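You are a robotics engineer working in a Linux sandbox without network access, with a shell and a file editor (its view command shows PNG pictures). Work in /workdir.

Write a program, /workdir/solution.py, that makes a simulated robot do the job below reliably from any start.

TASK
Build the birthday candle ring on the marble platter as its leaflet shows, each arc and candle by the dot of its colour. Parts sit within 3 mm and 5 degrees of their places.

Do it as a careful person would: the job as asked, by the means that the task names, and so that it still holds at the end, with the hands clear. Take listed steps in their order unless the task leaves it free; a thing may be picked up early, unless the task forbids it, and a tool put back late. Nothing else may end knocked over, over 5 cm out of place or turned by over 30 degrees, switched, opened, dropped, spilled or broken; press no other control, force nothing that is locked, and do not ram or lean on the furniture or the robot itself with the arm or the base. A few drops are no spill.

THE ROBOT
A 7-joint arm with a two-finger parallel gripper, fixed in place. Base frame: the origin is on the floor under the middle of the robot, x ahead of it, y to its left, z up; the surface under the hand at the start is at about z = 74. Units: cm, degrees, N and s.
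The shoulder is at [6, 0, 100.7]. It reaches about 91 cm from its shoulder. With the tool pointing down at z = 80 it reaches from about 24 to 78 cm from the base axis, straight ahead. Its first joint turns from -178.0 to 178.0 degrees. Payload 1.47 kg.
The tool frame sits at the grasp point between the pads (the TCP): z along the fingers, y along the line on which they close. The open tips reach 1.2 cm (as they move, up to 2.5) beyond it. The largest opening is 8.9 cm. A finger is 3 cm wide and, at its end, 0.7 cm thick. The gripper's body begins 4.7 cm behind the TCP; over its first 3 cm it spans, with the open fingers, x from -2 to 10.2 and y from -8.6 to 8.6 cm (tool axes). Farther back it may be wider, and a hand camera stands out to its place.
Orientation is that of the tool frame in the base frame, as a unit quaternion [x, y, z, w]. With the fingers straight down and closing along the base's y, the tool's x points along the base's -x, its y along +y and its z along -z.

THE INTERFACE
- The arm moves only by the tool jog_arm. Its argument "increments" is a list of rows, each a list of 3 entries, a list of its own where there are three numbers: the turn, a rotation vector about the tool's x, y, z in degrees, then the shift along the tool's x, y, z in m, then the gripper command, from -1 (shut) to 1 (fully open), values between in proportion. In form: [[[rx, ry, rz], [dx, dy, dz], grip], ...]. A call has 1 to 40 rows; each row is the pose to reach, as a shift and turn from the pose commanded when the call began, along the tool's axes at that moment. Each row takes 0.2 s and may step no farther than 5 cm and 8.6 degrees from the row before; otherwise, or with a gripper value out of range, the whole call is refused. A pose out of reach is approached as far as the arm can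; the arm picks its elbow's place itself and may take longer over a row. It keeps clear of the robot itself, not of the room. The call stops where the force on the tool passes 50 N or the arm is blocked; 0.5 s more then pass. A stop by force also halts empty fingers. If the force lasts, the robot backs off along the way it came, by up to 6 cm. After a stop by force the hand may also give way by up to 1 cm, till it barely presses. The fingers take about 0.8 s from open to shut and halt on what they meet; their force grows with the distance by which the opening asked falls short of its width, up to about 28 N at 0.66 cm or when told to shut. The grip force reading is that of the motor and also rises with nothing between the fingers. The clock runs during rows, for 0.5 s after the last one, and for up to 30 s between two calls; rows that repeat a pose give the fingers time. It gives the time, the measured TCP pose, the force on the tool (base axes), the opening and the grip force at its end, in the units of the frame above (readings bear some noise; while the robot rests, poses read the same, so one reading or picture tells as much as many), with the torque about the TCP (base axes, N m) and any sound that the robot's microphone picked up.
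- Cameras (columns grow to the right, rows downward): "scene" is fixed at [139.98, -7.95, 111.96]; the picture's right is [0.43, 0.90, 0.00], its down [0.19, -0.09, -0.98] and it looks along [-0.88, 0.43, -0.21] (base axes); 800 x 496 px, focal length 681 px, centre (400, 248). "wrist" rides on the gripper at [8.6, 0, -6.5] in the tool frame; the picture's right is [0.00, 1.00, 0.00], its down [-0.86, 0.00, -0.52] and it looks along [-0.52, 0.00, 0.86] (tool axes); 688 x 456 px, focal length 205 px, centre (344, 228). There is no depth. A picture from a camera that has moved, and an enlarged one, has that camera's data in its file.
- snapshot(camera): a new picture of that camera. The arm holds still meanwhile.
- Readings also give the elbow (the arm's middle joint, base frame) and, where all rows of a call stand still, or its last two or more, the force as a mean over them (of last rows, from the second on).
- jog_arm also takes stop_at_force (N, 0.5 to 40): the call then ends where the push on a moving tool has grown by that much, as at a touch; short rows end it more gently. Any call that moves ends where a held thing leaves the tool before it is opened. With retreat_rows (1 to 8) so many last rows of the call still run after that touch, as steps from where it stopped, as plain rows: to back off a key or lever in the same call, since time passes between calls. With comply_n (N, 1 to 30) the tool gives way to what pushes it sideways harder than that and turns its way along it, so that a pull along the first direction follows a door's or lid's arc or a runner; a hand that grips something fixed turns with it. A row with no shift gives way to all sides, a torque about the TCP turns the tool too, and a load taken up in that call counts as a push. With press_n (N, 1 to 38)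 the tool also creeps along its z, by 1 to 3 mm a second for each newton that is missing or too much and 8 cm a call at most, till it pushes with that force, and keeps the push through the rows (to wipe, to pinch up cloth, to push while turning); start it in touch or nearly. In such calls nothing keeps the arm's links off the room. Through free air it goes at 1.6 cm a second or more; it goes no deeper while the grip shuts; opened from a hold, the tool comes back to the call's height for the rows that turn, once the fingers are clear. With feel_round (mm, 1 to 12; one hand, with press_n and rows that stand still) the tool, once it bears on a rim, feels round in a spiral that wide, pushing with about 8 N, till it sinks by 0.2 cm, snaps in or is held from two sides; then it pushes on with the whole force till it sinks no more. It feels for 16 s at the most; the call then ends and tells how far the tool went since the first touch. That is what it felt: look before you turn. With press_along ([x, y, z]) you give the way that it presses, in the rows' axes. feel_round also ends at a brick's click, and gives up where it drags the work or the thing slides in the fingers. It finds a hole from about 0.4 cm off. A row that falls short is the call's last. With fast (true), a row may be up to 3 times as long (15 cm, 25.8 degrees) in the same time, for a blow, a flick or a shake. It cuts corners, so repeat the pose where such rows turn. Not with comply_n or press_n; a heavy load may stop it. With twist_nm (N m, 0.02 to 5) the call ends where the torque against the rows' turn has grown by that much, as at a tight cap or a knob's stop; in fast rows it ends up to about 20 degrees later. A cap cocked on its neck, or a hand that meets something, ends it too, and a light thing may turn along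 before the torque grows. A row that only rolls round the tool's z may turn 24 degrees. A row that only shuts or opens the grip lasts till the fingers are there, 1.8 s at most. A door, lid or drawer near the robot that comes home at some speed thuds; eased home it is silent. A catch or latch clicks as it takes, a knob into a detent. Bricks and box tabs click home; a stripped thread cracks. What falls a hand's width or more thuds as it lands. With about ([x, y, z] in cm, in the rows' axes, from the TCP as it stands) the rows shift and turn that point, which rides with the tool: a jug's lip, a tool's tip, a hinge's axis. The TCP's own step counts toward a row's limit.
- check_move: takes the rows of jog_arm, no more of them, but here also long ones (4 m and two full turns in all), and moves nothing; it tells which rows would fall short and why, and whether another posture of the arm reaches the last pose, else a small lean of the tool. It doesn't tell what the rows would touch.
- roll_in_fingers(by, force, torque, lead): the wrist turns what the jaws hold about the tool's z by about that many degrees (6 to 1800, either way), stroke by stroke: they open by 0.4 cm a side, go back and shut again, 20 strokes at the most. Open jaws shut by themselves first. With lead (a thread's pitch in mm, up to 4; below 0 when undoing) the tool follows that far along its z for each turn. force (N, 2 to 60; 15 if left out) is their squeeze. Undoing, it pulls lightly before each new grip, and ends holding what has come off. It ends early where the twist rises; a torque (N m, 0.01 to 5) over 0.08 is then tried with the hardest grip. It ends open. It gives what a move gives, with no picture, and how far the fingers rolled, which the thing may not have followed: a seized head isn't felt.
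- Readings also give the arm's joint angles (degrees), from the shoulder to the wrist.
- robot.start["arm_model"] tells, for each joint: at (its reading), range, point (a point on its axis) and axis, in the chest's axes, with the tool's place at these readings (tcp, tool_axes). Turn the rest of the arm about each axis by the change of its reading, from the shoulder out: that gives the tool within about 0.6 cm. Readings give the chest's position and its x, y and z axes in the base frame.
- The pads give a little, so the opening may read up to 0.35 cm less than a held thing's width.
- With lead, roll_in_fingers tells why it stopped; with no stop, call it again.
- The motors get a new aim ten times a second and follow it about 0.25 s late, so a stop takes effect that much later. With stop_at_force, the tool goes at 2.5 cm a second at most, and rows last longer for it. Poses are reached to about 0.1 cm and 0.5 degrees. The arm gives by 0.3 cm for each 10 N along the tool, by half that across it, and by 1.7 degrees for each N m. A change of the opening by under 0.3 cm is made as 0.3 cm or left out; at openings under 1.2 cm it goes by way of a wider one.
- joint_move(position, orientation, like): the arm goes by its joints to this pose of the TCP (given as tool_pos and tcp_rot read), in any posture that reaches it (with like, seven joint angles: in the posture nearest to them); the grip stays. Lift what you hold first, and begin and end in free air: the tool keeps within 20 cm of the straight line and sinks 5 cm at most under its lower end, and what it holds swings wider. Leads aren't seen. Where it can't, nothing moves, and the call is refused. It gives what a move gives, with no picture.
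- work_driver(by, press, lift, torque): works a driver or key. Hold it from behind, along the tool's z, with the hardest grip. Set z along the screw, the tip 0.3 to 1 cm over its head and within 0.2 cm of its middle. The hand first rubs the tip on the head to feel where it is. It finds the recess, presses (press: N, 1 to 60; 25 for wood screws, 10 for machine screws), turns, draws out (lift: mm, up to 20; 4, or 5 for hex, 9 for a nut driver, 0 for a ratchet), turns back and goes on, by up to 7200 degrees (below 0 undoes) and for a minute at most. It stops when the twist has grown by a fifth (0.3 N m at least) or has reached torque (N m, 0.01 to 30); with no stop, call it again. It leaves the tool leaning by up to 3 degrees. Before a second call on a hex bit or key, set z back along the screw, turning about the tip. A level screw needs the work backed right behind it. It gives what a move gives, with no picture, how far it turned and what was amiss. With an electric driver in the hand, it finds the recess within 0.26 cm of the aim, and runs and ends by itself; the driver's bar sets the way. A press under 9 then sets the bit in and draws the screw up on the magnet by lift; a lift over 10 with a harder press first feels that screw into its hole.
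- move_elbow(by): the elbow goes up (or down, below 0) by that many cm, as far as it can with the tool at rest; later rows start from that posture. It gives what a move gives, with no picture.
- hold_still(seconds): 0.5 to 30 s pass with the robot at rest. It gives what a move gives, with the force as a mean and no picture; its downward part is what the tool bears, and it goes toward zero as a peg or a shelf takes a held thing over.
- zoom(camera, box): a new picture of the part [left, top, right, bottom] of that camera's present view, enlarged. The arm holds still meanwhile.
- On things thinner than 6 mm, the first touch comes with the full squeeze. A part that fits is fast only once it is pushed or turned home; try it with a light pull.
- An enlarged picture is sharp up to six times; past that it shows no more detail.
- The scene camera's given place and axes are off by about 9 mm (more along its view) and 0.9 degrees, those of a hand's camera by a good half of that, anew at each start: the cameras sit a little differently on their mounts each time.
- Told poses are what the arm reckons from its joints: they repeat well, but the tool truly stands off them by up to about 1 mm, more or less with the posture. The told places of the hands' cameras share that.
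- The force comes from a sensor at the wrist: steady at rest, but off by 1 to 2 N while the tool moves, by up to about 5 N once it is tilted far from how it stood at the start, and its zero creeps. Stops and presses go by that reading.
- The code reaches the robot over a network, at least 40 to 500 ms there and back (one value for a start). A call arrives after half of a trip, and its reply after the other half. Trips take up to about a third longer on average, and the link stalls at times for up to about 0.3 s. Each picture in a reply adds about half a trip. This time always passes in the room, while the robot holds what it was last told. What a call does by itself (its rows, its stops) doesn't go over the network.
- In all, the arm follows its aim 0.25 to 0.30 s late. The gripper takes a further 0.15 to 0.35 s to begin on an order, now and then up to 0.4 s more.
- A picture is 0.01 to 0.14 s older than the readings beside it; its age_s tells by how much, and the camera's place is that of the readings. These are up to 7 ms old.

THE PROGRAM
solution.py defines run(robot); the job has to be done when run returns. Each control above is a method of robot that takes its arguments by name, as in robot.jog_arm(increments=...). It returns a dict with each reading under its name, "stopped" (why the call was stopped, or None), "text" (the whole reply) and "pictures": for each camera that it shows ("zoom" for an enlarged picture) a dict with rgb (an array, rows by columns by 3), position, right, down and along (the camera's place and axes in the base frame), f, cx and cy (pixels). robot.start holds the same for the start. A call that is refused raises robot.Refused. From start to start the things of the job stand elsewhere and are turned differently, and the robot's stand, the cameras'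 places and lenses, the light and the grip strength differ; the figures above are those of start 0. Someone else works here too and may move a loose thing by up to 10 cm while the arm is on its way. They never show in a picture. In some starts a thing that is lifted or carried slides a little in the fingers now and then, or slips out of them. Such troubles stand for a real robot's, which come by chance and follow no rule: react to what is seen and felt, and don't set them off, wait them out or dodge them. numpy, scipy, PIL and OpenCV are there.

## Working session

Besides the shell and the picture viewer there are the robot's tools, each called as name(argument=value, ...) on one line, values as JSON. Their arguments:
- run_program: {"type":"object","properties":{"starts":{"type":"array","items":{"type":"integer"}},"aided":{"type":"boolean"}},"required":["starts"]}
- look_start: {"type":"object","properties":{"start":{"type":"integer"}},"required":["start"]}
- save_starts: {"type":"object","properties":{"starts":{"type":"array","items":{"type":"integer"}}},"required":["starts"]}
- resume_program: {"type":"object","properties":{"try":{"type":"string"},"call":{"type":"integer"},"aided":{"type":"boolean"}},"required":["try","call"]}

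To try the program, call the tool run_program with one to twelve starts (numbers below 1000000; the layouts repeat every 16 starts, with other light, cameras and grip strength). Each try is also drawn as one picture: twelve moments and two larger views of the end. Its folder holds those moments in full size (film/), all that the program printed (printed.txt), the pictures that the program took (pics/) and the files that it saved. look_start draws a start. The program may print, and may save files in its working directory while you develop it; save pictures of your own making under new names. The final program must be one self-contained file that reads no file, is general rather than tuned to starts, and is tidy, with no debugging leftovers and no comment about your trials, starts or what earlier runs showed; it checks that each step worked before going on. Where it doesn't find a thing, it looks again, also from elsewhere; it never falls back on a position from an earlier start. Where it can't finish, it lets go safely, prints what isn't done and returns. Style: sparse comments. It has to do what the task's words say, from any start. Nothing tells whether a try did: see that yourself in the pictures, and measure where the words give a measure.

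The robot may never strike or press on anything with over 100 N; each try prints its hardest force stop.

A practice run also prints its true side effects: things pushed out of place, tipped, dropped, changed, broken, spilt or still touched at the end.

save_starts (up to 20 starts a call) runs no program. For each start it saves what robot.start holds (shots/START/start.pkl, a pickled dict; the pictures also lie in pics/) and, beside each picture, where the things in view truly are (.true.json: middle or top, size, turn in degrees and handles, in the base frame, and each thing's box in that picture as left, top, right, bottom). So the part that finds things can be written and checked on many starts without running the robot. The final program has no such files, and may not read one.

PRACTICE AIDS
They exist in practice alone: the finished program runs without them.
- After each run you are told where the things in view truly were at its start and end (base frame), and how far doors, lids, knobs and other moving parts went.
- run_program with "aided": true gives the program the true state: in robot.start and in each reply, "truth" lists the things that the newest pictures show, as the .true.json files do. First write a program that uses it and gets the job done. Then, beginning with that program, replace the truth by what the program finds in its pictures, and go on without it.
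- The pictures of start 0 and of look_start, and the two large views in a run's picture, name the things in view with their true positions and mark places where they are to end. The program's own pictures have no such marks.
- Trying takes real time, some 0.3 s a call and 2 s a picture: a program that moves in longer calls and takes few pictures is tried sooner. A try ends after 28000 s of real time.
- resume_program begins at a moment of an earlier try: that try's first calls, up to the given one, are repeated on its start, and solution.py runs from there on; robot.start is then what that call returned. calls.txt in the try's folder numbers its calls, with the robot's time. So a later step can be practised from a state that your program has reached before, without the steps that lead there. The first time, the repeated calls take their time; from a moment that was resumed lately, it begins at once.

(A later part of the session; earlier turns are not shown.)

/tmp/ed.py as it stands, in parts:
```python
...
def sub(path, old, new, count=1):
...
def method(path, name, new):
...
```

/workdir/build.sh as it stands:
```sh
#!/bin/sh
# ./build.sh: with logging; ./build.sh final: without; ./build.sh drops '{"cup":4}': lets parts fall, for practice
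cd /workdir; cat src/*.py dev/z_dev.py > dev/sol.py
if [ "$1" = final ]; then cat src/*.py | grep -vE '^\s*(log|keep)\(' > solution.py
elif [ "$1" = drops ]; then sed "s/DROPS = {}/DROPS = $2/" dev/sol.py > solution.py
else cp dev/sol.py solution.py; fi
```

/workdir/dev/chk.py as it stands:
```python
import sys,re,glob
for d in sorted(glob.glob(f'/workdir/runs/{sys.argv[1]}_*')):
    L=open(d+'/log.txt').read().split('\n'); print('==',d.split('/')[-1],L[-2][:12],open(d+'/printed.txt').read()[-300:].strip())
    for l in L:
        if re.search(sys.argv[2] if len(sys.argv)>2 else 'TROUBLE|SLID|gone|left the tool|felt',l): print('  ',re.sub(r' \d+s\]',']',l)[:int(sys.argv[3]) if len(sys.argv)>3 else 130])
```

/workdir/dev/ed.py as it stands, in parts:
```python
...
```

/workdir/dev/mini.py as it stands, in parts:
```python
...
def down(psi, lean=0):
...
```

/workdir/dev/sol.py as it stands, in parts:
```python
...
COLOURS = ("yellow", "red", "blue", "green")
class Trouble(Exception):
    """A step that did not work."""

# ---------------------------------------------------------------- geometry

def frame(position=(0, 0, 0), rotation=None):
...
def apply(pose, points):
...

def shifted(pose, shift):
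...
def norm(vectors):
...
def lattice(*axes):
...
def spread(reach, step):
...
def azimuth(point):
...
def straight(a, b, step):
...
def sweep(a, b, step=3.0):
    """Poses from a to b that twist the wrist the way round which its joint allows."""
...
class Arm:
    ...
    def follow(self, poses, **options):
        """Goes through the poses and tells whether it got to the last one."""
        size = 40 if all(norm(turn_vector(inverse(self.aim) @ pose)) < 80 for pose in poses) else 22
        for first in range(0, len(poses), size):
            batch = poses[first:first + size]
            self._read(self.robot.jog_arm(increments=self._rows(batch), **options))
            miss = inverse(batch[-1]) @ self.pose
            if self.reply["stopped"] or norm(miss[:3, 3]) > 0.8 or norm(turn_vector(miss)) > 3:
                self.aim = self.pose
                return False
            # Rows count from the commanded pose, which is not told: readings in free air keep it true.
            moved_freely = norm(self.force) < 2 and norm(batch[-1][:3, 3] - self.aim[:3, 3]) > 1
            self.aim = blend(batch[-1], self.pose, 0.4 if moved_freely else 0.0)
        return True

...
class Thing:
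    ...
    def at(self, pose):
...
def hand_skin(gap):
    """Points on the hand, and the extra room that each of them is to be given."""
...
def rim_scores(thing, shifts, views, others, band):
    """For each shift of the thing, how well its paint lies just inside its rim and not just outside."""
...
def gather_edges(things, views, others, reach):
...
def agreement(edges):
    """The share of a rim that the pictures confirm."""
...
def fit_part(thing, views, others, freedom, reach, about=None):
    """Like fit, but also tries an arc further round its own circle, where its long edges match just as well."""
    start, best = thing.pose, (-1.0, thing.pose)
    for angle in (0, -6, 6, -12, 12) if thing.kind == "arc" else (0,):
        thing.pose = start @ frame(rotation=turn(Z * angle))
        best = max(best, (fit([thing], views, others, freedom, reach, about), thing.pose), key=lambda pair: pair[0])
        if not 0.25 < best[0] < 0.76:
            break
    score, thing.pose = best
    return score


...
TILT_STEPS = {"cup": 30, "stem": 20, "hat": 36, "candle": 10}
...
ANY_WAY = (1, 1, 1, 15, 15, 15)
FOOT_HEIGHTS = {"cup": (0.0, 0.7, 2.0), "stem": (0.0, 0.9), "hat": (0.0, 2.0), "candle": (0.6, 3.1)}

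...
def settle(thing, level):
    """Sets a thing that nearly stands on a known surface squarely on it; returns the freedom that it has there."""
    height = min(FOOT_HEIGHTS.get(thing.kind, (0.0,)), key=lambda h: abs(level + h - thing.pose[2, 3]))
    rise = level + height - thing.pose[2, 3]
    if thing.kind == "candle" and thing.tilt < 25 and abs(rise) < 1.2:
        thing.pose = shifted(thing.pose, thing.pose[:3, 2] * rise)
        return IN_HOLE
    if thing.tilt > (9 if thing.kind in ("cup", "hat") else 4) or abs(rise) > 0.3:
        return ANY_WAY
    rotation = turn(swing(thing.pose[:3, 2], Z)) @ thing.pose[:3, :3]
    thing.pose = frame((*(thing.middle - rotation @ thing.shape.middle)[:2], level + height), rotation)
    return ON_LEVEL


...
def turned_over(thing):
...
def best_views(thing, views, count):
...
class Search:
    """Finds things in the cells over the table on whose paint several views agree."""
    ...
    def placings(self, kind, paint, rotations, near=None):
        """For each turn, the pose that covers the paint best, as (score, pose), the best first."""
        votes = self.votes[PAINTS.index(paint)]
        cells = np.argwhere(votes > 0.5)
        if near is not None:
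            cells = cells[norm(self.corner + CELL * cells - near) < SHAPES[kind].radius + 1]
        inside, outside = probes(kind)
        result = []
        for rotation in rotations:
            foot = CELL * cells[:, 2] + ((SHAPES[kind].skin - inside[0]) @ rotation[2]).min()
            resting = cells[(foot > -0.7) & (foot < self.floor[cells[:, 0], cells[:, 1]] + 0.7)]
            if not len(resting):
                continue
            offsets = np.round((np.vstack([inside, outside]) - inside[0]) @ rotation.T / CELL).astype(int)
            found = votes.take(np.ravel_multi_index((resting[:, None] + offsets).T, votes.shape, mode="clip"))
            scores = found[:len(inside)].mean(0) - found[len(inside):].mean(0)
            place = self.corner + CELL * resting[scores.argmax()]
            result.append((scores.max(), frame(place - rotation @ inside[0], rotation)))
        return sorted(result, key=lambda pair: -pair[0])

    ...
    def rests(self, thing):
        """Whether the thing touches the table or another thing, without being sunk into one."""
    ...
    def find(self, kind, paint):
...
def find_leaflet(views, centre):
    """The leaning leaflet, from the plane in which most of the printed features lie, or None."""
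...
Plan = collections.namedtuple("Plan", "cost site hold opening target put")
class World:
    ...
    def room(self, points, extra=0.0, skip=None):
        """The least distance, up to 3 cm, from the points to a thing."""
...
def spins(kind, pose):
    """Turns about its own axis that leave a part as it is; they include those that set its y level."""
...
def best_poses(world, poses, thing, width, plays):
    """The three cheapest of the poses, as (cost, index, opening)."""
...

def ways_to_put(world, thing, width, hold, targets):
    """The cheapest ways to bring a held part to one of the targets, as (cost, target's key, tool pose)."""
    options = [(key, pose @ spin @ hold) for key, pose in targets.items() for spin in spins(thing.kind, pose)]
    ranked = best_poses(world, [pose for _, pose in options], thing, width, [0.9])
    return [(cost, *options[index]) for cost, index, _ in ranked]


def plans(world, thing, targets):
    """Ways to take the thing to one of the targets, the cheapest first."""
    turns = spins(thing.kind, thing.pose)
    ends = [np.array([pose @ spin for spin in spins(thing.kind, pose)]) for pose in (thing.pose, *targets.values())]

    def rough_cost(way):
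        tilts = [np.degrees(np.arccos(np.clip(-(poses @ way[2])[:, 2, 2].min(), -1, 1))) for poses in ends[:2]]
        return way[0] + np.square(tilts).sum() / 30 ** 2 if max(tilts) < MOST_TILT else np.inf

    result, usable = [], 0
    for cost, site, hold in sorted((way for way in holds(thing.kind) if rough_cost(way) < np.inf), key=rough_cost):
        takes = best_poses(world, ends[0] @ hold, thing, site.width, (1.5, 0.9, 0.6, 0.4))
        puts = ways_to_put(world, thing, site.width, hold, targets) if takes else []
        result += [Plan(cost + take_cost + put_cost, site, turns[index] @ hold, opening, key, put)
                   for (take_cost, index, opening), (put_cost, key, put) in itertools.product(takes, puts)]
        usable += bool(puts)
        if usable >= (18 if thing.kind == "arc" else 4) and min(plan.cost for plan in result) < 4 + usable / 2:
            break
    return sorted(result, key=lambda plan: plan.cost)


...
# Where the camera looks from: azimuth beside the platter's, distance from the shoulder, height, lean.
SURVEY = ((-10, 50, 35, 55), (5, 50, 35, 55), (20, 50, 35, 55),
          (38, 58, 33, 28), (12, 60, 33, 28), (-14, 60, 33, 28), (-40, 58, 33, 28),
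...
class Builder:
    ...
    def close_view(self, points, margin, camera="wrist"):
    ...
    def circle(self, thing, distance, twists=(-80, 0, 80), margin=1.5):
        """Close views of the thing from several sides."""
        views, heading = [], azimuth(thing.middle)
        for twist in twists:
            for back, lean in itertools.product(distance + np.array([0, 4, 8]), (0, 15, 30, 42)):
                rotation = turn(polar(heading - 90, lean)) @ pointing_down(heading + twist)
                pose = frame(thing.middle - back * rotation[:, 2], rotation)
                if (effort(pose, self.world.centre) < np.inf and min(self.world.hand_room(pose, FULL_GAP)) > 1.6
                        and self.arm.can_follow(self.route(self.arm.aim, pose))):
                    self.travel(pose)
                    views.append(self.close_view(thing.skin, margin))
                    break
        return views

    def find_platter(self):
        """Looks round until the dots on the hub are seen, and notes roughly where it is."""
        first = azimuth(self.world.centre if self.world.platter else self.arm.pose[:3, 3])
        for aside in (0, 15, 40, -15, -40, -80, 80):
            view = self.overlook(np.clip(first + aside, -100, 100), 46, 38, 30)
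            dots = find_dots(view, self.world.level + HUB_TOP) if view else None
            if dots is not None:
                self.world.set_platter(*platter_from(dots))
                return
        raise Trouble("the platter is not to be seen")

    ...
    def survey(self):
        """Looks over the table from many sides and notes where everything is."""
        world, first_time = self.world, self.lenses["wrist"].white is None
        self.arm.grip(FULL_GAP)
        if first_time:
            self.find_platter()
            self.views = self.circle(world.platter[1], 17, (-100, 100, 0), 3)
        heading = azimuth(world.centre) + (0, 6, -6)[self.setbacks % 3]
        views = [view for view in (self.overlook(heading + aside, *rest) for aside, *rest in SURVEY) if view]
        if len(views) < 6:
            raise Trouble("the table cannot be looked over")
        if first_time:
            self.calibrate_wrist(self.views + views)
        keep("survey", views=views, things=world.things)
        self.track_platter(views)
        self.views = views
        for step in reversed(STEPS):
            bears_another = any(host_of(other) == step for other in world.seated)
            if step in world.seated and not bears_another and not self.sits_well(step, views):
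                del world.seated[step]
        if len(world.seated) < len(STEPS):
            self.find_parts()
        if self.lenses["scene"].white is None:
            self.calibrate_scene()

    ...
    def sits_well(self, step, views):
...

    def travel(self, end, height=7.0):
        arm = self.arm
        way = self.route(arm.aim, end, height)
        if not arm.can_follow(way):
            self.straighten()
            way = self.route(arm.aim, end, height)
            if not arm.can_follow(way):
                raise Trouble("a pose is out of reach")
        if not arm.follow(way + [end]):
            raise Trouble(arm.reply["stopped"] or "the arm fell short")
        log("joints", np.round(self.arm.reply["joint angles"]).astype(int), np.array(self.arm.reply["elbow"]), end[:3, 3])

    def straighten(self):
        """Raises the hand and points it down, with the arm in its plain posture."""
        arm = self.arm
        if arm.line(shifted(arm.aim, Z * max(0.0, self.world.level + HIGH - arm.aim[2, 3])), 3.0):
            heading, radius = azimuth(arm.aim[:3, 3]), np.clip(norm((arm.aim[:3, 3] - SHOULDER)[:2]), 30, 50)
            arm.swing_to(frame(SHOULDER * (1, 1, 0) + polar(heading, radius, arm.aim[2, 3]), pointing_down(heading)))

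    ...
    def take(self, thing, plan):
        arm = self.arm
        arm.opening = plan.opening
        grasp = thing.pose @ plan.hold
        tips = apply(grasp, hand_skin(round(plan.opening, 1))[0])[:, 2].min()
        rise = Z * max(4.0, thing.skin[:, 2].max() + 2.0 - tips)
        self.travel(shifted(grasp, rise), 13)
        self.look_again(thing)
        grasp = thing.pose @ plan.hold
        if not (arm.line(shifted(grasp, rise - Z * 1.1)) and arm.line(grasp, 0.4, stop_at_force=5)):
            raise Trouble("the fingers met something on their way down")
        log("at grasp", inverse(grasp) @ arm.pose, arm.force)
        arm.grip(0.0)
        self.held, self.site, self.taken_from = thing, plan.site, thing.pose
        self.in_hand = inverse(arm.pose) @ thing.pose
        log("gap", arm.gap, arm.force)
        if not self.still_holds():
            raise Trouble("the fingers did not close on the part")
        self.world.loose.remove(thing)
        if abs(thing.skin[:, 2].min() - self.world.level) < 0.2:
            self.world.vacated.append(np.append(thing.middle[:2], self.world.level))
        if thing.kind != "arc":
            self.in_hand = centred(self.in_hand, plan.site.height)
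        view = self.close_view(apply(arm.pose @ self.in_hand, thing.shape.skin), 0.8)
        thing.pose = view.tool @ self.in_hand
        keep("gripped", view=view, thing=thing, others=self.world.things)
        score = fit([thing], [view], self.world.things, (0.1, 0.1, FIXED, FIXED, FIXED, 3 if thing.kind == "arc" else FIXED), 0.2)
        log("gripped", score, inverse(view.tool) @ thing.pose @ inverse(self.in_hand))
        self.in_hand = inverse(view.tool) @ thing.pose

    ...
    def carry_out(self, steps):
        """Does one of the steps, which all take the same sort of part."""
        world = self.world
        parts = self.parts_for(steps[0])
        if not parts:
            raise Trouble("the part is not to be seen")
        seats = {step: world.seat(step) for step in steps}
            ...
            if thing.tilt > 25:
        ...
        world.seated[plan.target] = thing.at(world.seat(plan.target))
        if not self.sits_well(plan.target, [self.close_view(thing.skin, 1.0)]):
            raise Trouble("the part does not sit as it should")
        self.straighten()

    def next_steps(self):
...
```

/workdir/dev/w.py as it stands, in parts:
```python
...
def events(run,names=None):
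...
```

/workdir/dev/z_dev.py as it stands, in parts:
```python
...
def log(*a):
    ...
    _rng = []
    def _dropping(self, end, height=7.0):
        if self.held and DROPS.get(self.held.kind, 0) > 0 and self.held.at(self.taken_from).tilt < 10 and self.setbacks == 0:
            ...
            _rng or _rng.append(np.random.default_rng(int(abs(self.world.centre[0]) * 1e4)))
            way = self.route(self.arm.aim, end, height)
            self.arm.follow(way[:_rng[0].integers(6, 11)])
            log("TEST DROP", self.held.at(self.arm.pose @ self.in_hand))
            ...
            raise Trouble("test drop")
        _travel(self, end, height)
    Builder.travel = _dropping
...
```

```bash
cd /workdir; python3 dev/chk.py 010 'TEST DROP|TROUBLE(?!.*(test drop|not to be seen))|gone|refused|check |examined' 150 | sed -E 's/ [01]\.[0-9]+ <[^>]*>$//' | grep -v "^Not done" | head -120
```

```text
== 010_start0 [1018 305s]  Not done: cup by the green dot (the part is not to be seen).
   [149] TEST DROP <cream stem [46.27,56.92,80.89] t0.4 b88>
   [194] examined 0.91 <cream stem [43.71,58.5,75.59] t94.9 b148>
   [210] TROUBLE [('stem', None)] the part could only be laid down elsewhere
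   [252] examined 0.94 <cream stem [14.35,32.13,75.59] t95.0 b-171>
   [286] TEST DROP <red hat [40.05,32.2,84.0] t0.2 b-152>
   [352] TEST DROP <yellow cup [47.33,62.72,85.54] t0.2 b-175>
   [398] examined 0.47 <yellow cup [59.1,56.67,76.13] t130.3 b-106>
   [414] TROUBLE [('cup', 'yellow')] the part could only be laid down elsewhere
   [456] examined 0.89 <yellow cup [12.57,32.15,74.66] t61.9 b-169>
   [490] TEST DROP <yellow cup [58.7,31.12,87.04] t0.2 b-88>
   [760] TEST DROP <yellow candle [50.66,48.28,82.38] t0.2 b-120>
   [827] TEST DROP <red candle [53.5,39.73,81.04] t0.7 b-144>
   [865] TROUBLE [('candle', 'red')] the part is not where it was seen
   [929] TEST DROP <blue candle [46.54,42.34,81.05] t0.1 b153>
== 010_start13 [1159 366s]  Not done: cup by the green dot (the part is not to be seen).
   [47] swing refused [-27.3, -41.1, 0.2, 150.8, 0.3, 66.1, -0.4] it found no way there; nothing moved
   [150] examined 0.91 <cream stem [56.83,-41.62,74.82] t75.2 b12>
   [167] TROUBLE [('stem', None)] the part could only be laid down elsewhere
   [209] examined 0.94 <cream stem [55.76,-0.31,75.5] t94.8 b112>
   [231] TROUBLE [('stem', None)] the part does not sit as it should
   [260] swing refused [-31.0, -40.9, -0.9, 150.6, -0.4, 66.4, 0.3] it found no way there; nothing moved
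   [265] TROUBLE [('hat', None)] the part is not where it was seen
   [296] check would fall short: row 1, 2, 3, 4, 5, 6, 7, 8, 9, 10, 11, 12 (row 1: the arm would meet the robot's body; short by 0.8 cm and 1.0 degrees; 
   [297] check would fall short: row 1, 2, 3, 4, 5, 6, 7, 8, 9, 10, 11, 12 (row 1: the arm would meet the robot's body; short by 0.8 cm and 1.0 degrees; 
   [298] check would fall short: row 1, 2, 3, 4, 5, 6, 7, 8, 9, 10, 11, 12 (row 1: the arm would meet the robot's body; short by 0.7 cm and 2.0 degrees; 
   [299] check would fall short: row 1, 2, 3, 4, 5, 6, 7, 8, 9, 10, 11, 12 (row 1: the arm would meet the robot's body; short by 0.7 cm and 1.0 degrees; 
   [300] check would fall short: row 1, 2, 3, 4, 5, 6, 7, 8, 9, 10, 11, 12 (row 1: the arm would meet the robot's body; short by 0.7 cm and 1.0 degrees; 
   [301] check would fall short: row 1, 2, 3, 4, 5, 6, 7, 8, 9, 10, 11, 12 (row 1: the arm would meet the robot's body; short by 0.7 cm and 2.0 degrees; 
   [302] check would fall short: row 1, 2, 3, 4, 5, 6, 7, 8, 9, 10, 11, 12 (row 1: the arm would meet the robot's body; short by 0.6 cm and 1.0 degrees; 
   [303] check would fall short: row 1, 2, 3, 4, 5, 6, 7, 8, 9, 10, 11, 12 (row 1: the arm would meet the robot's body; short by 1.7 cm and 3.0 degrees; 
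   [304] check would fall short: row 1, 2, 3, 4, 5, 6, 7, 8, 9, 10, 11, 12 (row 1: the arm would meet the robot's body; short by 0.6 cm and 1.0 degrees; 
   [305] check would fall short: row 1, 2, 3, 4, 5, 6, 7, 8, 9, 10, 11, 12 (row 1: the arm would meet the robot's body; short by 1.0 cm and 1.0 degrees; 
   [306] check would fall short: row 1, 2, 3, 4, 5, 6, 7, 8, 9, 10, 11, 12 (row 1: the arm would meet the robot's body; short by 0.6 cm and 1.0 degrees; 
   [308] check would fall short: row 1, 2, 3, 4, 5, 6, 7, 8, 9, 10, 11, 12, 13, 14, 15, 16, 17, 18, 19, 20, 21 (row 1: the arm would meet the robot's bod
   [309] check would fall short: row 1, 2, 3, 4, 5, 6, 7, 8, 9, 10, 11, 12, 13, 14, 15, 16, 17, 18, 19, 20, 21 (row 1: the arm would meet the robot's bod
   [310] check would fall short: row 1, 2, 3, 4, 5, 6, 7, 8, 9, 10, 11, 12, 13, 14, 15, 16, 17, 18, 19, 20, 21 (row 1: the arm would meet the robot's bod
   [314] check would fall short: row 1, 2, 3, 4, 5, 6, 7, 8, 9, 10, 11, 12, 13, 14, 15, 16, 17, 18, 19, 20, 21 (row 1: the arm would meet the robot's bod
   [315] check would fall short: row 1, 2, 3, 4, 5, 6, 7, 8, 9, 10, 11, 12, 13, 14, 15, 16, 17, 18, 19, 20, 21 (row 1: the arm would meet the robot's bod
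   [318] check would fall short: row 1, 2, 3, 4, 5, 6, 7, 8, 9, 10, 11, 12 (row 1: the arm would meet the robot's body; short by 2.5 cm and 4.0 degrees; 
   [319] check would fall short: row 2, 3, 4, 5, 6, 7, 8, 9, 10, 11, 12, 13, 14, 15, 16, 17, 18, 19, 20, 21 (row 2: the arm would meet the robot's body; 
   [320] check would fall short: row 1, 2, 3, 4, 5, 6, 7, 8, 9, 10, 11, 12, 13, 14 (row 1: the arm would meet the robot's body; short by 1.8 cm and 5.0 d
   [321] check would fall short: row 2, 3, 4, 5, 6, 7, 8, 9, 10, 11, 12, 13, 14, 15, 16, 17, 18, 19, 20 (row 2: the arm would meet the robot's body; shor
   [322] check would fall short: row 1, 2, 3, 4, 5, 6, 7, 8, 9, 10, 11, 12, 13 (row 1: the arm would meet the robot's body; short by 2.1 cm and 5.0 degre
   [323] check would fall short: row 3, 4, 5, 6, 7, 8, 9, 10, 11, 12, 13, 14, 15, 16, 17, 18, 19, 20, 21, 22, 23 (row 3: the arm would meet the robot's b
   [325] check would fall short: row 1, 2, 3, 4, 5, 6, 7, 8, 9, 10, 11, 12, 13, 14, 15, 16, 17, 18, 19, 20, 21 (row 1: the arm would meet the robot's bod
   [326] check would fall short: row 1, 2, 3, 4, 5, 6, 7, 8, 9, 10, 11, 12, 13, 14, 15, 16, 17, 18, 19, 20, 21 (row 1: the arm would meet the robot's bod
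   [327] check would fall short: row 1, 2, 3, 4, 5, 6, 7, 8, 9, 10, 11, 12, 13, 14, 15, 16, 17, 18, 19, 20, 21 (row 1: the arm would meet the robot's bod
   [331] check would fall short: row 1, 2, 3, 4, 5, 6, 7, 8, 9, 10, 11, 12, 13, 14, 15, 16, 17, 18, 19, 20, 21 (row 1: the arm would meet the robot's bod
   [332] check would fall short: row 1, 2, 3, 4, 5, 6, 7, 8, 9, 10, 11, 12, 13, 14, 15, 16, 17, 18, 19, 20, 21 (row 1: the arm would meet the robot's bod
   [335] check would fall short: row 1, 2, 3, 4, 5, 6, 7, 8, 9, 10, 11, 12, 13, 14, 15, 16, 17, 18, 19, 20, 21 (row 1: the arm would meet the robot's bod
   [336] check would fall short: row 1, 2, 3, 4, 5, 6, 7, 8, 9, 10, 11, 12 (row 1: the arm would meet the robot's body; short by 2.5 cm and 4.0 degrees; 
   [337] check would fall short: row 2, 3, 4, 5, 6, 7, 8, 9, 10, 11, 12, 13, 14, 15, 16, 17, 18, 19, 20, 21 (row 2: the arm would meet the robot's body; 
   [338] check would fall short: row 1, 2, 3, 4, 5, 6, 7, 8, 9, 10, 11, 12, 13, 14 (row 1: the arm would meet the robot's body; short by 1.8 cm and 5.0 d
   [339] check would fall short: row 2, 3, 4, 5, 6, 7, 8, 9, 10, 11, 12, 13, 14, 15, 16, 17, 18, 19, 20 (row 2: the arm would meet the robot's body; shor
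   [341] check would fall short: row 1, 2, 3, 4, 5, 6, 7, 8, 9, 10, 11, 12, 13, 14, 15, 16, 17, 18, 19, 20, 21 (row 1: the arm would meet the robot's bod
   [342] check would fall short: row 1, 2, 3, 4, 5, 6, 7, 8, 9, 10, 11, 12, 13, 14, 15, 16, 17, 18, 19, 20, 21 (row 1: the arm would meet the robot's bod
   [344] check would fall short: row 1, 2, 3, 4, 5, 6, 7, 8, 9, 10, 11, 12, 13, 14, 15, 16, 17, 18, 19, 20, 21 (row 1: the arm would meet the robot's bod
   [345] check would fall short: row 1, 2, 3, 4, 5, 6, 7, 8, 9, 10, 11, 12, 13, 14, 15, 16, 17, 18, 19, 20, 21 (row 1: the arm would meet the robot's bod
   [350] check would fall short: row 1, 2, 3, 4, 5, 6, 7, 8, 9, 10, 11, 12 (row 1: the arm would meet the robot's body; short by 2.6 cm and 5.0 degrees; 
   [351] check would fall short: row 1, 2, 3, 4, 5, 6, 7, 8, 9, 10, 11, 12, 13, 14, 15, 16, 17, 18, 19, 20, 21 (row 1: the arm would meet the robot's bod
   [352] check would fall short: row 1, 2, 3, 4, 5, 6, 7, 8, 9, 10, 11, 12, 13, 14, 15, 16, 17, 18, 19, 20 (row 1: the arm would meet the robot's body; s
   [353] check would fall short: row 1, 2, 3, 4, 5, 6, 7, 8, 9, 10, 11, 12, 13 (row 1: the arm would meet the robot's body; short by 2.2 cm and 5.0 degre
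   [354] check would fall short: row 1, 2, 3, 4, 5, 6, 7, 8, 9, 10, 11, 12, 13 (row 1: the arm would meet the robot's body; short by 2.2 cm and 4.0 degre
   [355] check would fall short: row 2, 3, 4, 5, 6, 7, 8, 9, 10, 11, 12, 13, 14, 15, 16, 17, 18, 19, 20, 21, 22 (row 2: the arm would meet the robot's bo
   [357] check would fall short: row 1, 2, 3, 4, 5, 6, 7, 8, 9, 10, 11, 12, 13, 14, 15, 16, 17, 18, 19, 20, 21 (row 1: the arm would meet the robot's bod
   [358] check would fall short: row 1, 2, 3, 4, 5, 6, 7, 8, 9, 10, 11, 12, 13, 14, 15, 16, 17, 18, 19, 20, 21 (row 1: the arm would meet the robot's bod
   [360] check would fall short: row 1, 2, 3, 4, 5, 6, 7, 8, 9, 10, 11, 12, 13, 14, 15, 16, 17, 18, 19, 20, 21 (row 1: the arm would meet the robot's bod
   [361] check would fall short: row 1, 2, 3, 4, 5, 6, 7, 8, 9, 10, 11, 12, 13, 14, 15, 16, 17, 18, 19, 20, 21 (row 1: the arm would meet the robot's bod
   [362] check would fall short: row 1, 2, 3, 4, 5, 6, 7, 8, 9, 10, 11, 12, 13, 14, 15, 16, 17, 18, 19, 20, 21 (row 1: the arm would meet the robot's bod
   [364] check would fall short: row 1, 2, 3, 4, 5, 6, 7, 8, 9, 10, 11, 12, 13, 14, 15, 16, 17, 18, 19, 20, 21 (row 1: the arm would meet the robot's bod
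   [368] check would fall short: row 1, 2, 3, 4, 5, 6, 7, 8, 9, 10, 11, 12 (row 1: the arm would meet the robot's body; short by 2.6 cm and 5.0 degrees; 
   [369] check would fall short: row 1, 2, 3, 4, 5, 6, 7, 8, 9, 10, 11, 12, 13, 14, 15, 16, 17, 18, 19, 20, 21 (row 1: the arm would meet the robot's bod
   [370] check would fall short: row 1, 2, 3, 4, 5, 6, 7, 8, 9, 10, 11, 12, 13, 14, 15, 16, 17, 18, 19, 20 (row 1: the arm would meet the robot's body; s
   [371] check would fall short: row 1, 2, 3, 4, 5, 6, 7, 8, 9, 10, 11, 12, 13 (row 1: the arm would meet the robot's body; short by 2.2 cm and 5.0 degre
   [372] check would fall short: row 1, 2, 3, 4, 5, 6, 7, 8, 9, 10, 11, 12, 13 (row 1: the arm would meet the robot's body; short by 2.2 cm and 4.0 degre
   [372] TROUBLE [('hat', None)] the part cannot be gripped where it is
   [434] TEST DROP <yellow cup [26.57,-50.5,85.47] t0.1 b-102>
   [501] TEST DROP <yellow cup [24.1,-33.93,81.02] t0.2 b130>
   [639] swing refused [-31.0, -40.7, -0.8, 150.6, -0.6, 66.2, 0.3] it found no way there; nothing moved
   [728] swing refused [-31.0, -40.8, -0.6, 150.6, -0.6, 66.3, 0.5] it found no way there; nothing moved
   [769] TEST DROP <yellow candle [48.61,-41.29,81.1] t0.3 b-4>
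   [814] examined 0.77 <yellow candle [44.87,-32.36,78.88] t107.0 b-68>
   [849] TEST DROP <red candle [41.67,-42.62,80.96] t0.4 b136>
   [887] TROUBLE [('candle', 'red')] the part is not where it was seen
   [916] swing refused [-31.2, -40.8, -0.6, 150.6, -0.5, 66.3, 0.6] it found no way there; nothing moved
   [950] TEST DROP <blue candle [43.43,-44.22,80.92] t0.6 b137>
   [988] TROUBLE [('candle', 'blue')] the part is not where it was seen
   [1017] swing refused [-31.2, -40.8, -0.6, 150.6, -0.6, 66.3, 0.6] it found no way there; nothing moved
   [1022] TROUBLE [('candle', 'blue')] the part is not where it was seen
   [1057] TROUBLE [('candle', 'blue')] the part is not where it was seen
   [1092] TROUBLE [('candle', 'blue')] the part is not where it was seen
   [1121] swing refused [-31.2, -40.8, -0.9, 150.7, -0.5, 66.2, -0.2] it found no way there; nothing moved
   [1126] TROUBLE [('candle', 'blue')] the part is not where it was seen
== 010_start4 [1046 215s]  Not done: candle by the blue dot (the part is not where it was seen).
   [44] swing refused [-35.5, -40.9, 0.0, 150.5, 0.2, 66.5, -0.3] it found no way there; nothing moved
   [147] TEST DROP <cream stem [47.84,-37.02,80.86] t0.1 b-8>
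   [179] swing refused [-29.9, -40.7, -1.0, 150.6, -0.3, 66.4, -0.1] it found no way there; nothing moved
   [212] TEST DROP <red hat [24.68,-24.48,83.93] t0.2 b33>
   [244] swing refused [-30.0, -40.9, -0.5, 150.8, -0.4, 66.1, 0.3] it found no way there; nothing moved
   [277] TEST DROP <yellow cup [55.35,-49.2,80.83] t0.1 b-97>
   [309] swing refused [-29.8, -40.7, -0.9, 150.7, -0.3, 66.2, 0.0] it found no way there; nothing moved
   [321] examined 0.88 <yellow cup [56.25,-47.88,74.64] t64.9 b43>
   [344] TROUBLE [('cup', 'yellow')] the part does not sit as it should
   [373] swing refused [-43.2, -40.9, 0.3, 150.8, 0.4, 66.2, -0.5] it found no way there; nothing moved
   [407] TEST DROP <yellow cup [23.1,-44.22,80.94] t0.1 b5>
   [439] swing refused [-29.7, -40.6, -0.7, 150.6, -0.4, 66.2, 0.2] it found no way there; nothing moved
   [496] TEST DROP <yellow candle [42.48,-55.33,82.38] t0.3 b152>
   [528] swing refused [-29.8, -40.7, -0.8, 150.6, -0.4, 66.3, 0.3] it found no way there; nothing moved
   [562] TEST DROP <red candle [38.53,-47.96,80.94] t0.4 b107>
   [594] swing refused [-29.6, -41.2, -0.7, 151.0, -0.6, 66.0, 0.5] it found no way there; nothing moved
   [628] TEST DROP <blue candle [37.0,-48.53,80.87] t0.1 b-176>
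   [660] swing refused [-29.8, -40.4, -0.9, 150.5, -0.4, 66.2, 0.1] it found no way there; nothing moved
   [665] TROUBLE [('candle', 'blue')] the part is not where it was seen
   [694] swing refused [-43.1, -40.8, 0.0, 150.6, 0.4, 66.3, -0.7] it found no way there; nothing moved
   [699] TROUBLE [('candle', 'blue')] the part is not where it was seen
   [728] swing refused [-36.0, -40.8, -0.7, 150.7, -0.4, 66.1, 0.1] it found no way there; nothing moved
   [733] TROUBLE [('candle', 'blue')] the part is not where it was seen
   [762] swing refused [-29.8, -40.7, -1.0, 150.7, -0.3, 66.1, 0.1] it found no way there; nothing moved
   [767] TROUBLE [('candle', 'blue')] the part is not where it was seen
```

```bash
cd /workdir && python3 dev/chk.py 010 'TEST DROP|TROUBLE(?!.*(test drop|not to be seen))|gone|examined' 120 | sed -E 's/ [01]\.[0-9]+ <[^>]*>?$//' | grep -A30 "== 010_start7"; grep -E "^\[(22[5-9]|23[01]|26[45]) " runs/010_start13/log.txt | grep -vE "found <(yellow|green|blue|wood|red c)|swung|joints" | cut -c1-130;  grep -E "^\[(34[0-4]) " runs/010_start4/log.txt | cut -c1-130; grep -E "^\[(38[0-9]|39[0-9]|40[0-9]) " runs/010_start0/log.txt | grep -E "cup|gap|gripped" | cut -c1-170; cd dev; cat > t20.py <<'E'
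from w import *
import sys,sol
old=sol.settle
def spy(t,l):
    if t.kind=='candle': print(round(t.pose[2,3]-l,2),end=' ',flush=True)
    return old(t,l)
sol.settle=spy
for r in sys.argv[1:]:
    e=next(events(r,('survey',))); V=e.views
    K=[t for t in e.things if t.kind in('marble','hub','dot','pin')]; c=K[0].pose[:3,3]
    S=Search(V,c,46,K+[find_leaflet(V,c)]); S.find('rack','wood')
    for p in COLOURS: S.find('arc',p)
    for p in COLOURS: S.find('candle',p)
    print(r)
E
export OMP_NUM_THREADS=1 OPENBLAS_NUM_THREADS=1; python3 t20.py 008_start2 008_start3 008_start5 010_start0 > /tmp/a & python3 t20.py 008_start15 009_start12 010_start4 010_start7; wait; cat /tmp/a; du -sh ../runs; df -h /workdir | tail -1
```

```text
== 010_start7 [868 167s] s 
   [149] TEST DROP <cream stem [48.77,-50.14,81.03] t0.4 b-54>
   [193] examined 0.89 <cream stem [59.66,-48.79,75.56] t95.1 b65>
   [208] TROUBLE [('stem', None)] the part could only be laid down elsewhere
   [249] examined 0.94 <cream stem [45.05,-13.37,75.49] t94.7 b91>
   [285] TEST DROP <red hat [27.4,-32.48,83.96] t0.2 b125>
   [350] TEST DROP <yellow cup [52.97,-40.35,80.99] t0.6 b-38>
   [416] TEST DROP <yellow cup [47.7,-39.03,80.97] t0.4 b130>
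   [506] TROUBLE [('cup', 'blue')] stopped in row 6: the held thing left the tool; the commanded pose is now the measured o
   [548] examined 0.86 <yellow cup [24.17,-40.04,74.63] t65.2 b45>
   [583] TEST DROP <yellow candle [42.77,-53.07,82.51] t0.0 b-2>
   [649] TEST DROP <red candle [38.97,-47.93,81.03] t0.2 b-167>
   [715] TEST DROP <blue candle [37.5,-53.01,80.94] t0.3 b22>
   [781] TEST DROP <green candle [28.78,-55.22,85.5] t0.3 b-54>
[226 38s] hold 2.64 0 0.36 0.38 [-0.0,-0.0,0.02]r[0.0,-0.3,-0.0] 
[226 38s] hold 2.64 -8 0.36 0.38 [-0.0,-0.0,0.02]r[0.0,-0.4,0.0] 
[226 38s] hold 2.64 8 0.36 0.38 [-0.0,-0.0,0.02]r[0.0,-0.3,-0.0] 
[226 38s] hold 2.64 -18 0.36 0.38 [-0.0,0.0,0.02]r[0.0,-0.4,0.1] 
[226 38s] hold 2.64 18 0.36 0.38 [-0.01,-0.0,0.02]r[0.0,-0.2,-0.0] 
[226 38s] hold 2.64 -30 0.36 0.38 [0.0,0.0,0.02]r[0.0,-0.5,0.1] 
[226 38s] hold 2.64 30 0.36 0.38 [-0.01,-0.0,0.02]r[0.0,-0.2,-0.0] 
[228 38s] STOP stopped in row 12: the force on the tool changed by as much as was asked; the commanded pose now lies on the row's 
[228 38s] pushed [0.0,0.01,0.01] [-0.1,0.6,0.2]
[231 38s] sits ('stem', None) 0.38 0.02 0.04
[231 38s] TROUBLE [('stem', None)] the part does not sit as it should
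[265 49s] look <red hat [24.66,-16.77,73.97] t0.0 b-90> 0.04 [-0.01,0.18,0.0]
[265 49s] TROUBLE [('hat', None)] the part is not where it was seen
[341 56s] STOP stopped in row 13: the force on the tool changed by as much as was asked; the commanded pose now lies on the row's 
[341 56s] pushed [0.04,-0.01,0.07] [-0.5,-0.2,-0.1]
[344 56s] sits ('cup', 'yellow') 0.00 0.00 0.00
[344 56s] TROUBLE [('cup', 'yellow')] the part does not sit as it should
[385 81s] found <yellow cup [54.82,27.59,73.99] t0.0 b-16> 0.94
[385 82s] found <yellow cup [48.48,27.7,73.99] t0.0 b15> 0.96
[385 84s] found <yellow cup [61.17,30.36,73.99] t0.0 b-1> 0.98
[385 91s] found <yellow cup [59.11,56.71,75.85] t115.5 b-106> 0.56
[398 92s] examined 0.47 <yellow cup [59.1,56.67,76.13] t130.3 b-106> 0.87 <yellow cup [58.46,54.37,74.72] t65.3 b75>
[400 94s] PLAN <yellow cup [58.46,54.37,74.72] t65.3 b75> 1 5.86 3.10 [24.0,23.0] [18.0,107.0]
[403 94s] look <yellow cup [58.45,54.37,74.72] t65.3 b75> 0.88 [-0.01,-0.0,0.0]
[407 94s] gap 1.52 [0.53,1.02,0.29]
[408 94s] gripped 0.86 [-0.02,0.01,-0.0]r[-0.0,0.0,-0.0]
0.46 0.5 0.46 0.46 008_start15
0.62 0.55 0.54 0.5 009_start12
0.49 0.52 0.52 0.52 010_start4
0.41 0.38 0.44 0.41 010_start7
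0.43 0.46 0.47 0.47 008_start2
0.39 0.49 0.52 0.52 008_start3
0.49 0.49 0.52 0.49 008_start5
0.51 0.5 0.49 0.55 010_start0
2.5G	../runs
/dev/vda        252G  4.0G   78G   5% /
```

```bash
cd /workdir/dev && export OMP_NUM_THREADS=1 OPENBLAS_NUM_THREADS=1 && python3 - <<'EOF'
from ed import *
sub(E,'"candle": (0.6, 3.1)}','"candle": (0.0, 0.55, 2.0, 3.1)}')
sub(E,'thing.tilt < 25 and abs(rise) < 1.2','thing.tilt < 25 and abs(rise) < 0.5')
method(E,'refine','''
    def judge(self, thing, views):
        score = fit_part(thing, views, self.known, ANY_WAY, 0.8)
        witnesses = sum(agreement(gather_edges([thing], [view], self.known, 0.1)) > 0.4 for view in views)
        return score * self.rests(thing) * min(1, witnesses / 3) + 0.08 * (thing.tilt < 20), thing

    def refine(self, kind, paint, placings):
        """The best fit that starts from one of the placings, as (agreement, thing)."""
        things = [Thing(kind, paint, pose) for _, pose in placings]
        views = best_views(things[0], self.views, 6)
        shifts = lattice(*[spread(0.6, 0.3)] * 3)
        ranked = []
        for thing in things:
            scores = rim_scores(thing, shifts, views, self.known, 0.3)
            ranked.append((scores.max(), thing.at(shifted(thing.pose, shifts[scores.argmax()]))))
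        ranked.sort(key=lambda pair: -pair[0])
        best = max((self.judge(thing, views) for _, thing in ranked[:3]), key=first)
        if kind in TILT_STEPS and best[0] > 0.3 and best[1].tilt > 25:
            best = max(best, self.judge(turned_over(best[1]), views), key=first)
        return best
''')
import glob
for f in glob.glob('/workdir/src/*.py'):
    s=open(f).read(); s=s.replace('key=lambda pair: pair[0]','key=first').replace('key=lambda pair: -pair[0]','key=first, reverse=True'); open(f,'w').write(s)
sub(A,'''# ---------------------------------------------------------------- geometry
''','''def first(pair):
    return pair[0]


# ---------------------------------------------------------------- geometry
''')
sub(B,'''        for first in range(0, len(poses), size):
            batch = poses[first:first + size]''','''        for index in range(0, len(poses), size):
            batch = poses[index:index + size]''')
sub(G,'''        first = azimuth(self.world.centre if''','''        heading = azimuth(self.world.centre if''')
sub(G,'np.clip(first + aside','np.clip(heading + aside')
s=open(G).read(); a=s.index('SURVEY = '); b=s.index('HIGH = ')
open(G,'w').write(s[:a]+'''SURVEY = ((-33, 44, 31, 28), (0, 44, 31, 28), (33, 44, 31, 28),
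          (42, 41, 31, -3), (6, 41, 31, -3), (-30, 41, 31, -3),
          (-40, 58, 33, 28), (-14, 60, 33, 28), (12, 60, 33, 28), (38, 58, 33, 28),
          (20, 50, 35, 55), (5, 50, 35, 55), (-10, 50, 35, 55))
'''+s[b:])
sub(G,'''        if len(views) < 6:''','''        self.straighten()
        if len(views) < 6:''')
sub(G,'[:2]), 30, 50)','[:2]), 38, 50)')
method(G,'route','''
    def route(self, end):
        """A way up, across and down. Parts are carried as low as is clear, so that they cannot fall far."""
        start, world = self.arm.aim, self.world
        points = hand_skin(round(max(self.arm.opening, self.arm.gap), 1))[0][::3]
        if self.held:
            points = np.vstack([points, apply(self.in_hand, self.held.shape.skin)])
        step, height = (2.2, 2.0) if self.held else (3.5, 13.0)
        across, tops = [start] + sweep(start, end, step), []
        for pose in across:
            cloud = apply(pose, points)
            rises = np.arange(max(0.0, world.level + height - cloud[:, 2].min()), 18)
            tops.append(pose[2, 3] + next((rise for rise in rises if world.room(cloud + Z * rise) > 1.4), 18))
        tops = ndimage.maximum_filter1d(tops, 3)
        tops = np.minimum(np.maximum.accumulate(tops), np.maximum.accumulate(tops[::-1])[::-1])
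        log("route", np.round(tops - start[2, 3]).astype(int)) if self.held else None
        way = [start, *(shifted(pose, Z * (top - pose[2, 3])) for pose, top in zip(across, tops)), end]
        return [pose for a, b in zip(way, way[1:]) for pose in straight(a, b, 1.5 if a is start or b is end else step + 1)]
''')
sub(G,'def travel(self, end, height=7.0):','def travel(self, end):')
sub(G,'self.route(arm.aim, end, height)','self.route(end)',2)
sub(G,'self.route(self.arm.aim, pose)','self.route(pose)')
sub(G,'self.travel(shifted(grasp, rise), 13)','self.travel(shifted(grasp, rise))')
sub(G,'''        if not self.sits_well(plan.target, [self.close_view(thing.skin, 1.0)]):
            raise Trouble("the part does not sit as it should")
        self.straighten()
''','''        near = self.close_view(thing.skin, 1.0)
        self.straighten()
        if not (self.sits_well(plan.target, [near]) or self.sits_well(plan.target, [self.close_view(thing.skin, 1.0)])):
            raise Trouble("the part does not sit as it should")
''')
sub(F,'''        result += [Plan(cost + take_cost + put_cost, site, turns[index] @ hold, opening, key, put)
''','''        result += [Plan(cost + take_cost + put_cost + norm(targets[key][:3, 3] - thing.middle) / 8,
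                        site, turns[index] @ hold, opening, key, put)
''')
method(F,'ways_to_put','''
def ways_to_put(world, thing, width, hold, targets):
    """The cheapest ways to bring a held part to each of the targets, as (cost, target's key, tool pose)."""
    ways = []
    for key, target in targets.items():
        poses = [target @ spin @ hold for spin in spins(thing.kind, target)]
        length = norm(target[:3, 3] - thing.middle) / 8
        ways += [(cost + length, key, poses[index]) for cost, index, _ in best_poses(world, poses, thing, width, [0.9])]
    return ways
''')
sub(F,'''        result += [Plan(cost + take_cost + put_cost + norm(targets[key][:3, 3] - thing.middle) / 8,
                        site, turns[index] @ hold, opening, key, put)
''','''        result += [Plan(cost + take_cost + put_cost, site, turns[index] @ hold, opening, key, put)
''')
sub(F,'< 4 + usable / 2','< 7 + usable / 2')
s=open('z_dev.py').read().replace('self, end, height=7.0','self, end').replace('self.route(self.arm.aim, end, height)','self.route(end)').replace('_travel(self, end, height)','_travel(self, end)').replace('integers(6, 11)','integers(4, 10)'); open('z_dev.py','w').write(s)
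EOF
cd ..; ./build.sh; grep -n "left the tool" -B3 runs/0{08,09,10}_*/log.txt | grep -E "gripped|left" | grep -v TROUBLE | cut -c1-140; sed -n '504,507p' runs/010_start7/calls.txt | cut -c1-200; cd dev; python3 t11.py 2 5 15 > /tmp/a & python3 t11.py 12 16 4; wait; cat /tmp/a
```

```text
runs/008_start15/log.txt-151-[202 29s] gripped 0.70 [-0.01,0.01,-0.0]r[0.0,-0.0,-0.3]
runs/008_start15/log.txt:152:[204 29s] STOP stopped in row 8: the held thing left the tool; the commanded pose is now the measured one [0.8,
runs/009_start12/log.txt-70-[101 17s] gripped 0.83 [-0.07,-0.06,0.0]r[0.0,0.0,0.2]
runs/009_start12/log.txt:71:[103 17s] STOP stopped in row 9: the held thing left the tool; the commanded pose is now the measured one [0.1,0
runs/009_start13/log.txt-312-[428 84s] gripped 0.69 [-0.03,0.02,-0.0]r[0.0,0.0,0.0]
runs/009_start13/log.txt:313:[430 84s] STOP stopped in row 7: the held thing left the tool; the commanded pose is now the measured one [0.7,
runs/010_start7/log.txt-364-[504 104s] gripped 0.91 [-0.01,-0.01,0.0]r[-0.0,0.0,0.0]
runs/010_start7/log.txt:365:[506 104s] STOP stopped in row 6: the held thing left the tool; the commanded pose is now the measured one [-1.1
504 687.9 s jog_arm
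505 690.3 s joint_move
506 690.5 s snapshot
507 692.4 s joint_move
12 ar7.2(o1.5 t0,0 w-70,-3) ar6.5(o1.5 t0,0 w73,58) ar6.8(o1.5 t0,0 w57,-29) ar7.0(o1.5 t0,0 w-98,68) st6.4(o1.5 t0,0 w-1,-4) ha4.0 cu11.2(o0.9 t36,36 w32,-2) cu7.9(o1.5 t0,0 w139,4) cu4.5(o1.5 t0,0 w-20,18) cu7.8(o1.5 t0,0 w137,7) ca4.9(o1.5 t1,0 w1,3) ca4.0 ca3.6 ca5.0(o1.5 t0,0 w-2,7) 11s
16 ar9.6(o0.9 t0,0 w-76,-22) ar7.0(o1.5 t0,0 w-81,-98) ar6.3(o1.5 t0,0 w95,-13) ar6.7(o1.5 t0,0 w-76,73) st9.3(o1.5 t18,18 w-3,-1) ha4.5 cu5.6(o1.5 t12,12 w-1,1) cu5.5(o1.5 t0,0 w76,-8) cu6.1(o1.5 t0,0 w39,-3) cu6.2(o1.5 t0,0 w48,7) ca5.1(o1.5 t7,6 w14,7) ca4.3 ca3.6 ca5.1(o1.5 t0,0 w18,-3) 8s
4 ar6.1(o1.5 t0,0 w-60,-6) ar7.0(o1.5 t0,0 w57,77) ar6.3(o1.5 t0,0 w107,6) ar6.9(o1.5 t0,0 w-74,86) st6.6(o1.5 t0,0 w1,2) ha4.3 cu5.5(o1.5 t6,6 w51,2) cu3.7 cu4.9(o1.5 t0,0 w0,2) cu5.2(o1.5 t0,0 w-0,-8) ca5.1(o1.5 t0,0 w25,7) ca4.3 ca3.7 ca5.1(o1.5 t0,0 w23,2) 7s
2 ar23.8(o0.4 t0,0 w-93,-30) ar7.3(o1.5 t0,0 w-68,-89) ar7.0(o1.5 t0,0 w79,-28) ar6.5(o1.5 t0,0 w-89,70) st8.7(o1.5 t12,12 w11,-3) ha4.4 cu4.1 cu5.2(o1.5 t0,0 w77,5) cu3.9 cu5.8(o1.5 t0,0 w4,5) ca4.9(o1.5 t1,0 w-3,5) ca4.4 ca3.4 ca5.0(o1.5 t0,0 w3,-6) 8s
5 ar6.8(o1.5 t0,0 w-78,-26) ar6.1(o1.5 t0,0 w86,57) ar6.7(o1.5 t0,0 w70,-37) ar6.3(o1.5 t0,0 w-94,55) st9.6(o1.5 t24,24 w7,-2) ha4.3 cu9.2(o1.5 t27,36 w55,-40) cu7.8(o0.9 t0,0 w127,2) cu5.2(o1.5 t0,0 w-44,-7) cu6.3(o1.5 t0,0 w-19,7) ca5.1(o1.5 t6,6 w-1,7) ca4.3 ca3.7 ca5.3(o1.5 t0,0 w19,-7) 8s
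15 ar11.0(o0.6 t0,0 w-70,-12) ar6.7(o1.5 t0,0 w-49,-83) ar7.0(o1.5 t0,0 w89,-21) ar6.3(o1.5 t0,0 w-71,78) st13.1(o0.9 t12,12 w146,4) ha4.2 cu12.8(o0.6 t14,66 w88,-4) cu8.7(o1.5 t30,30 w4,5) cu6.7(o1.5 t0,0 w68,2) cu5.2(o1.5 t0,0 w1,11) ca5.8(o1.5 t7,6 w6,-4) ca4.3 ca3.7 ca5.1(o1.5 t0,0 w16,2) 20s
```

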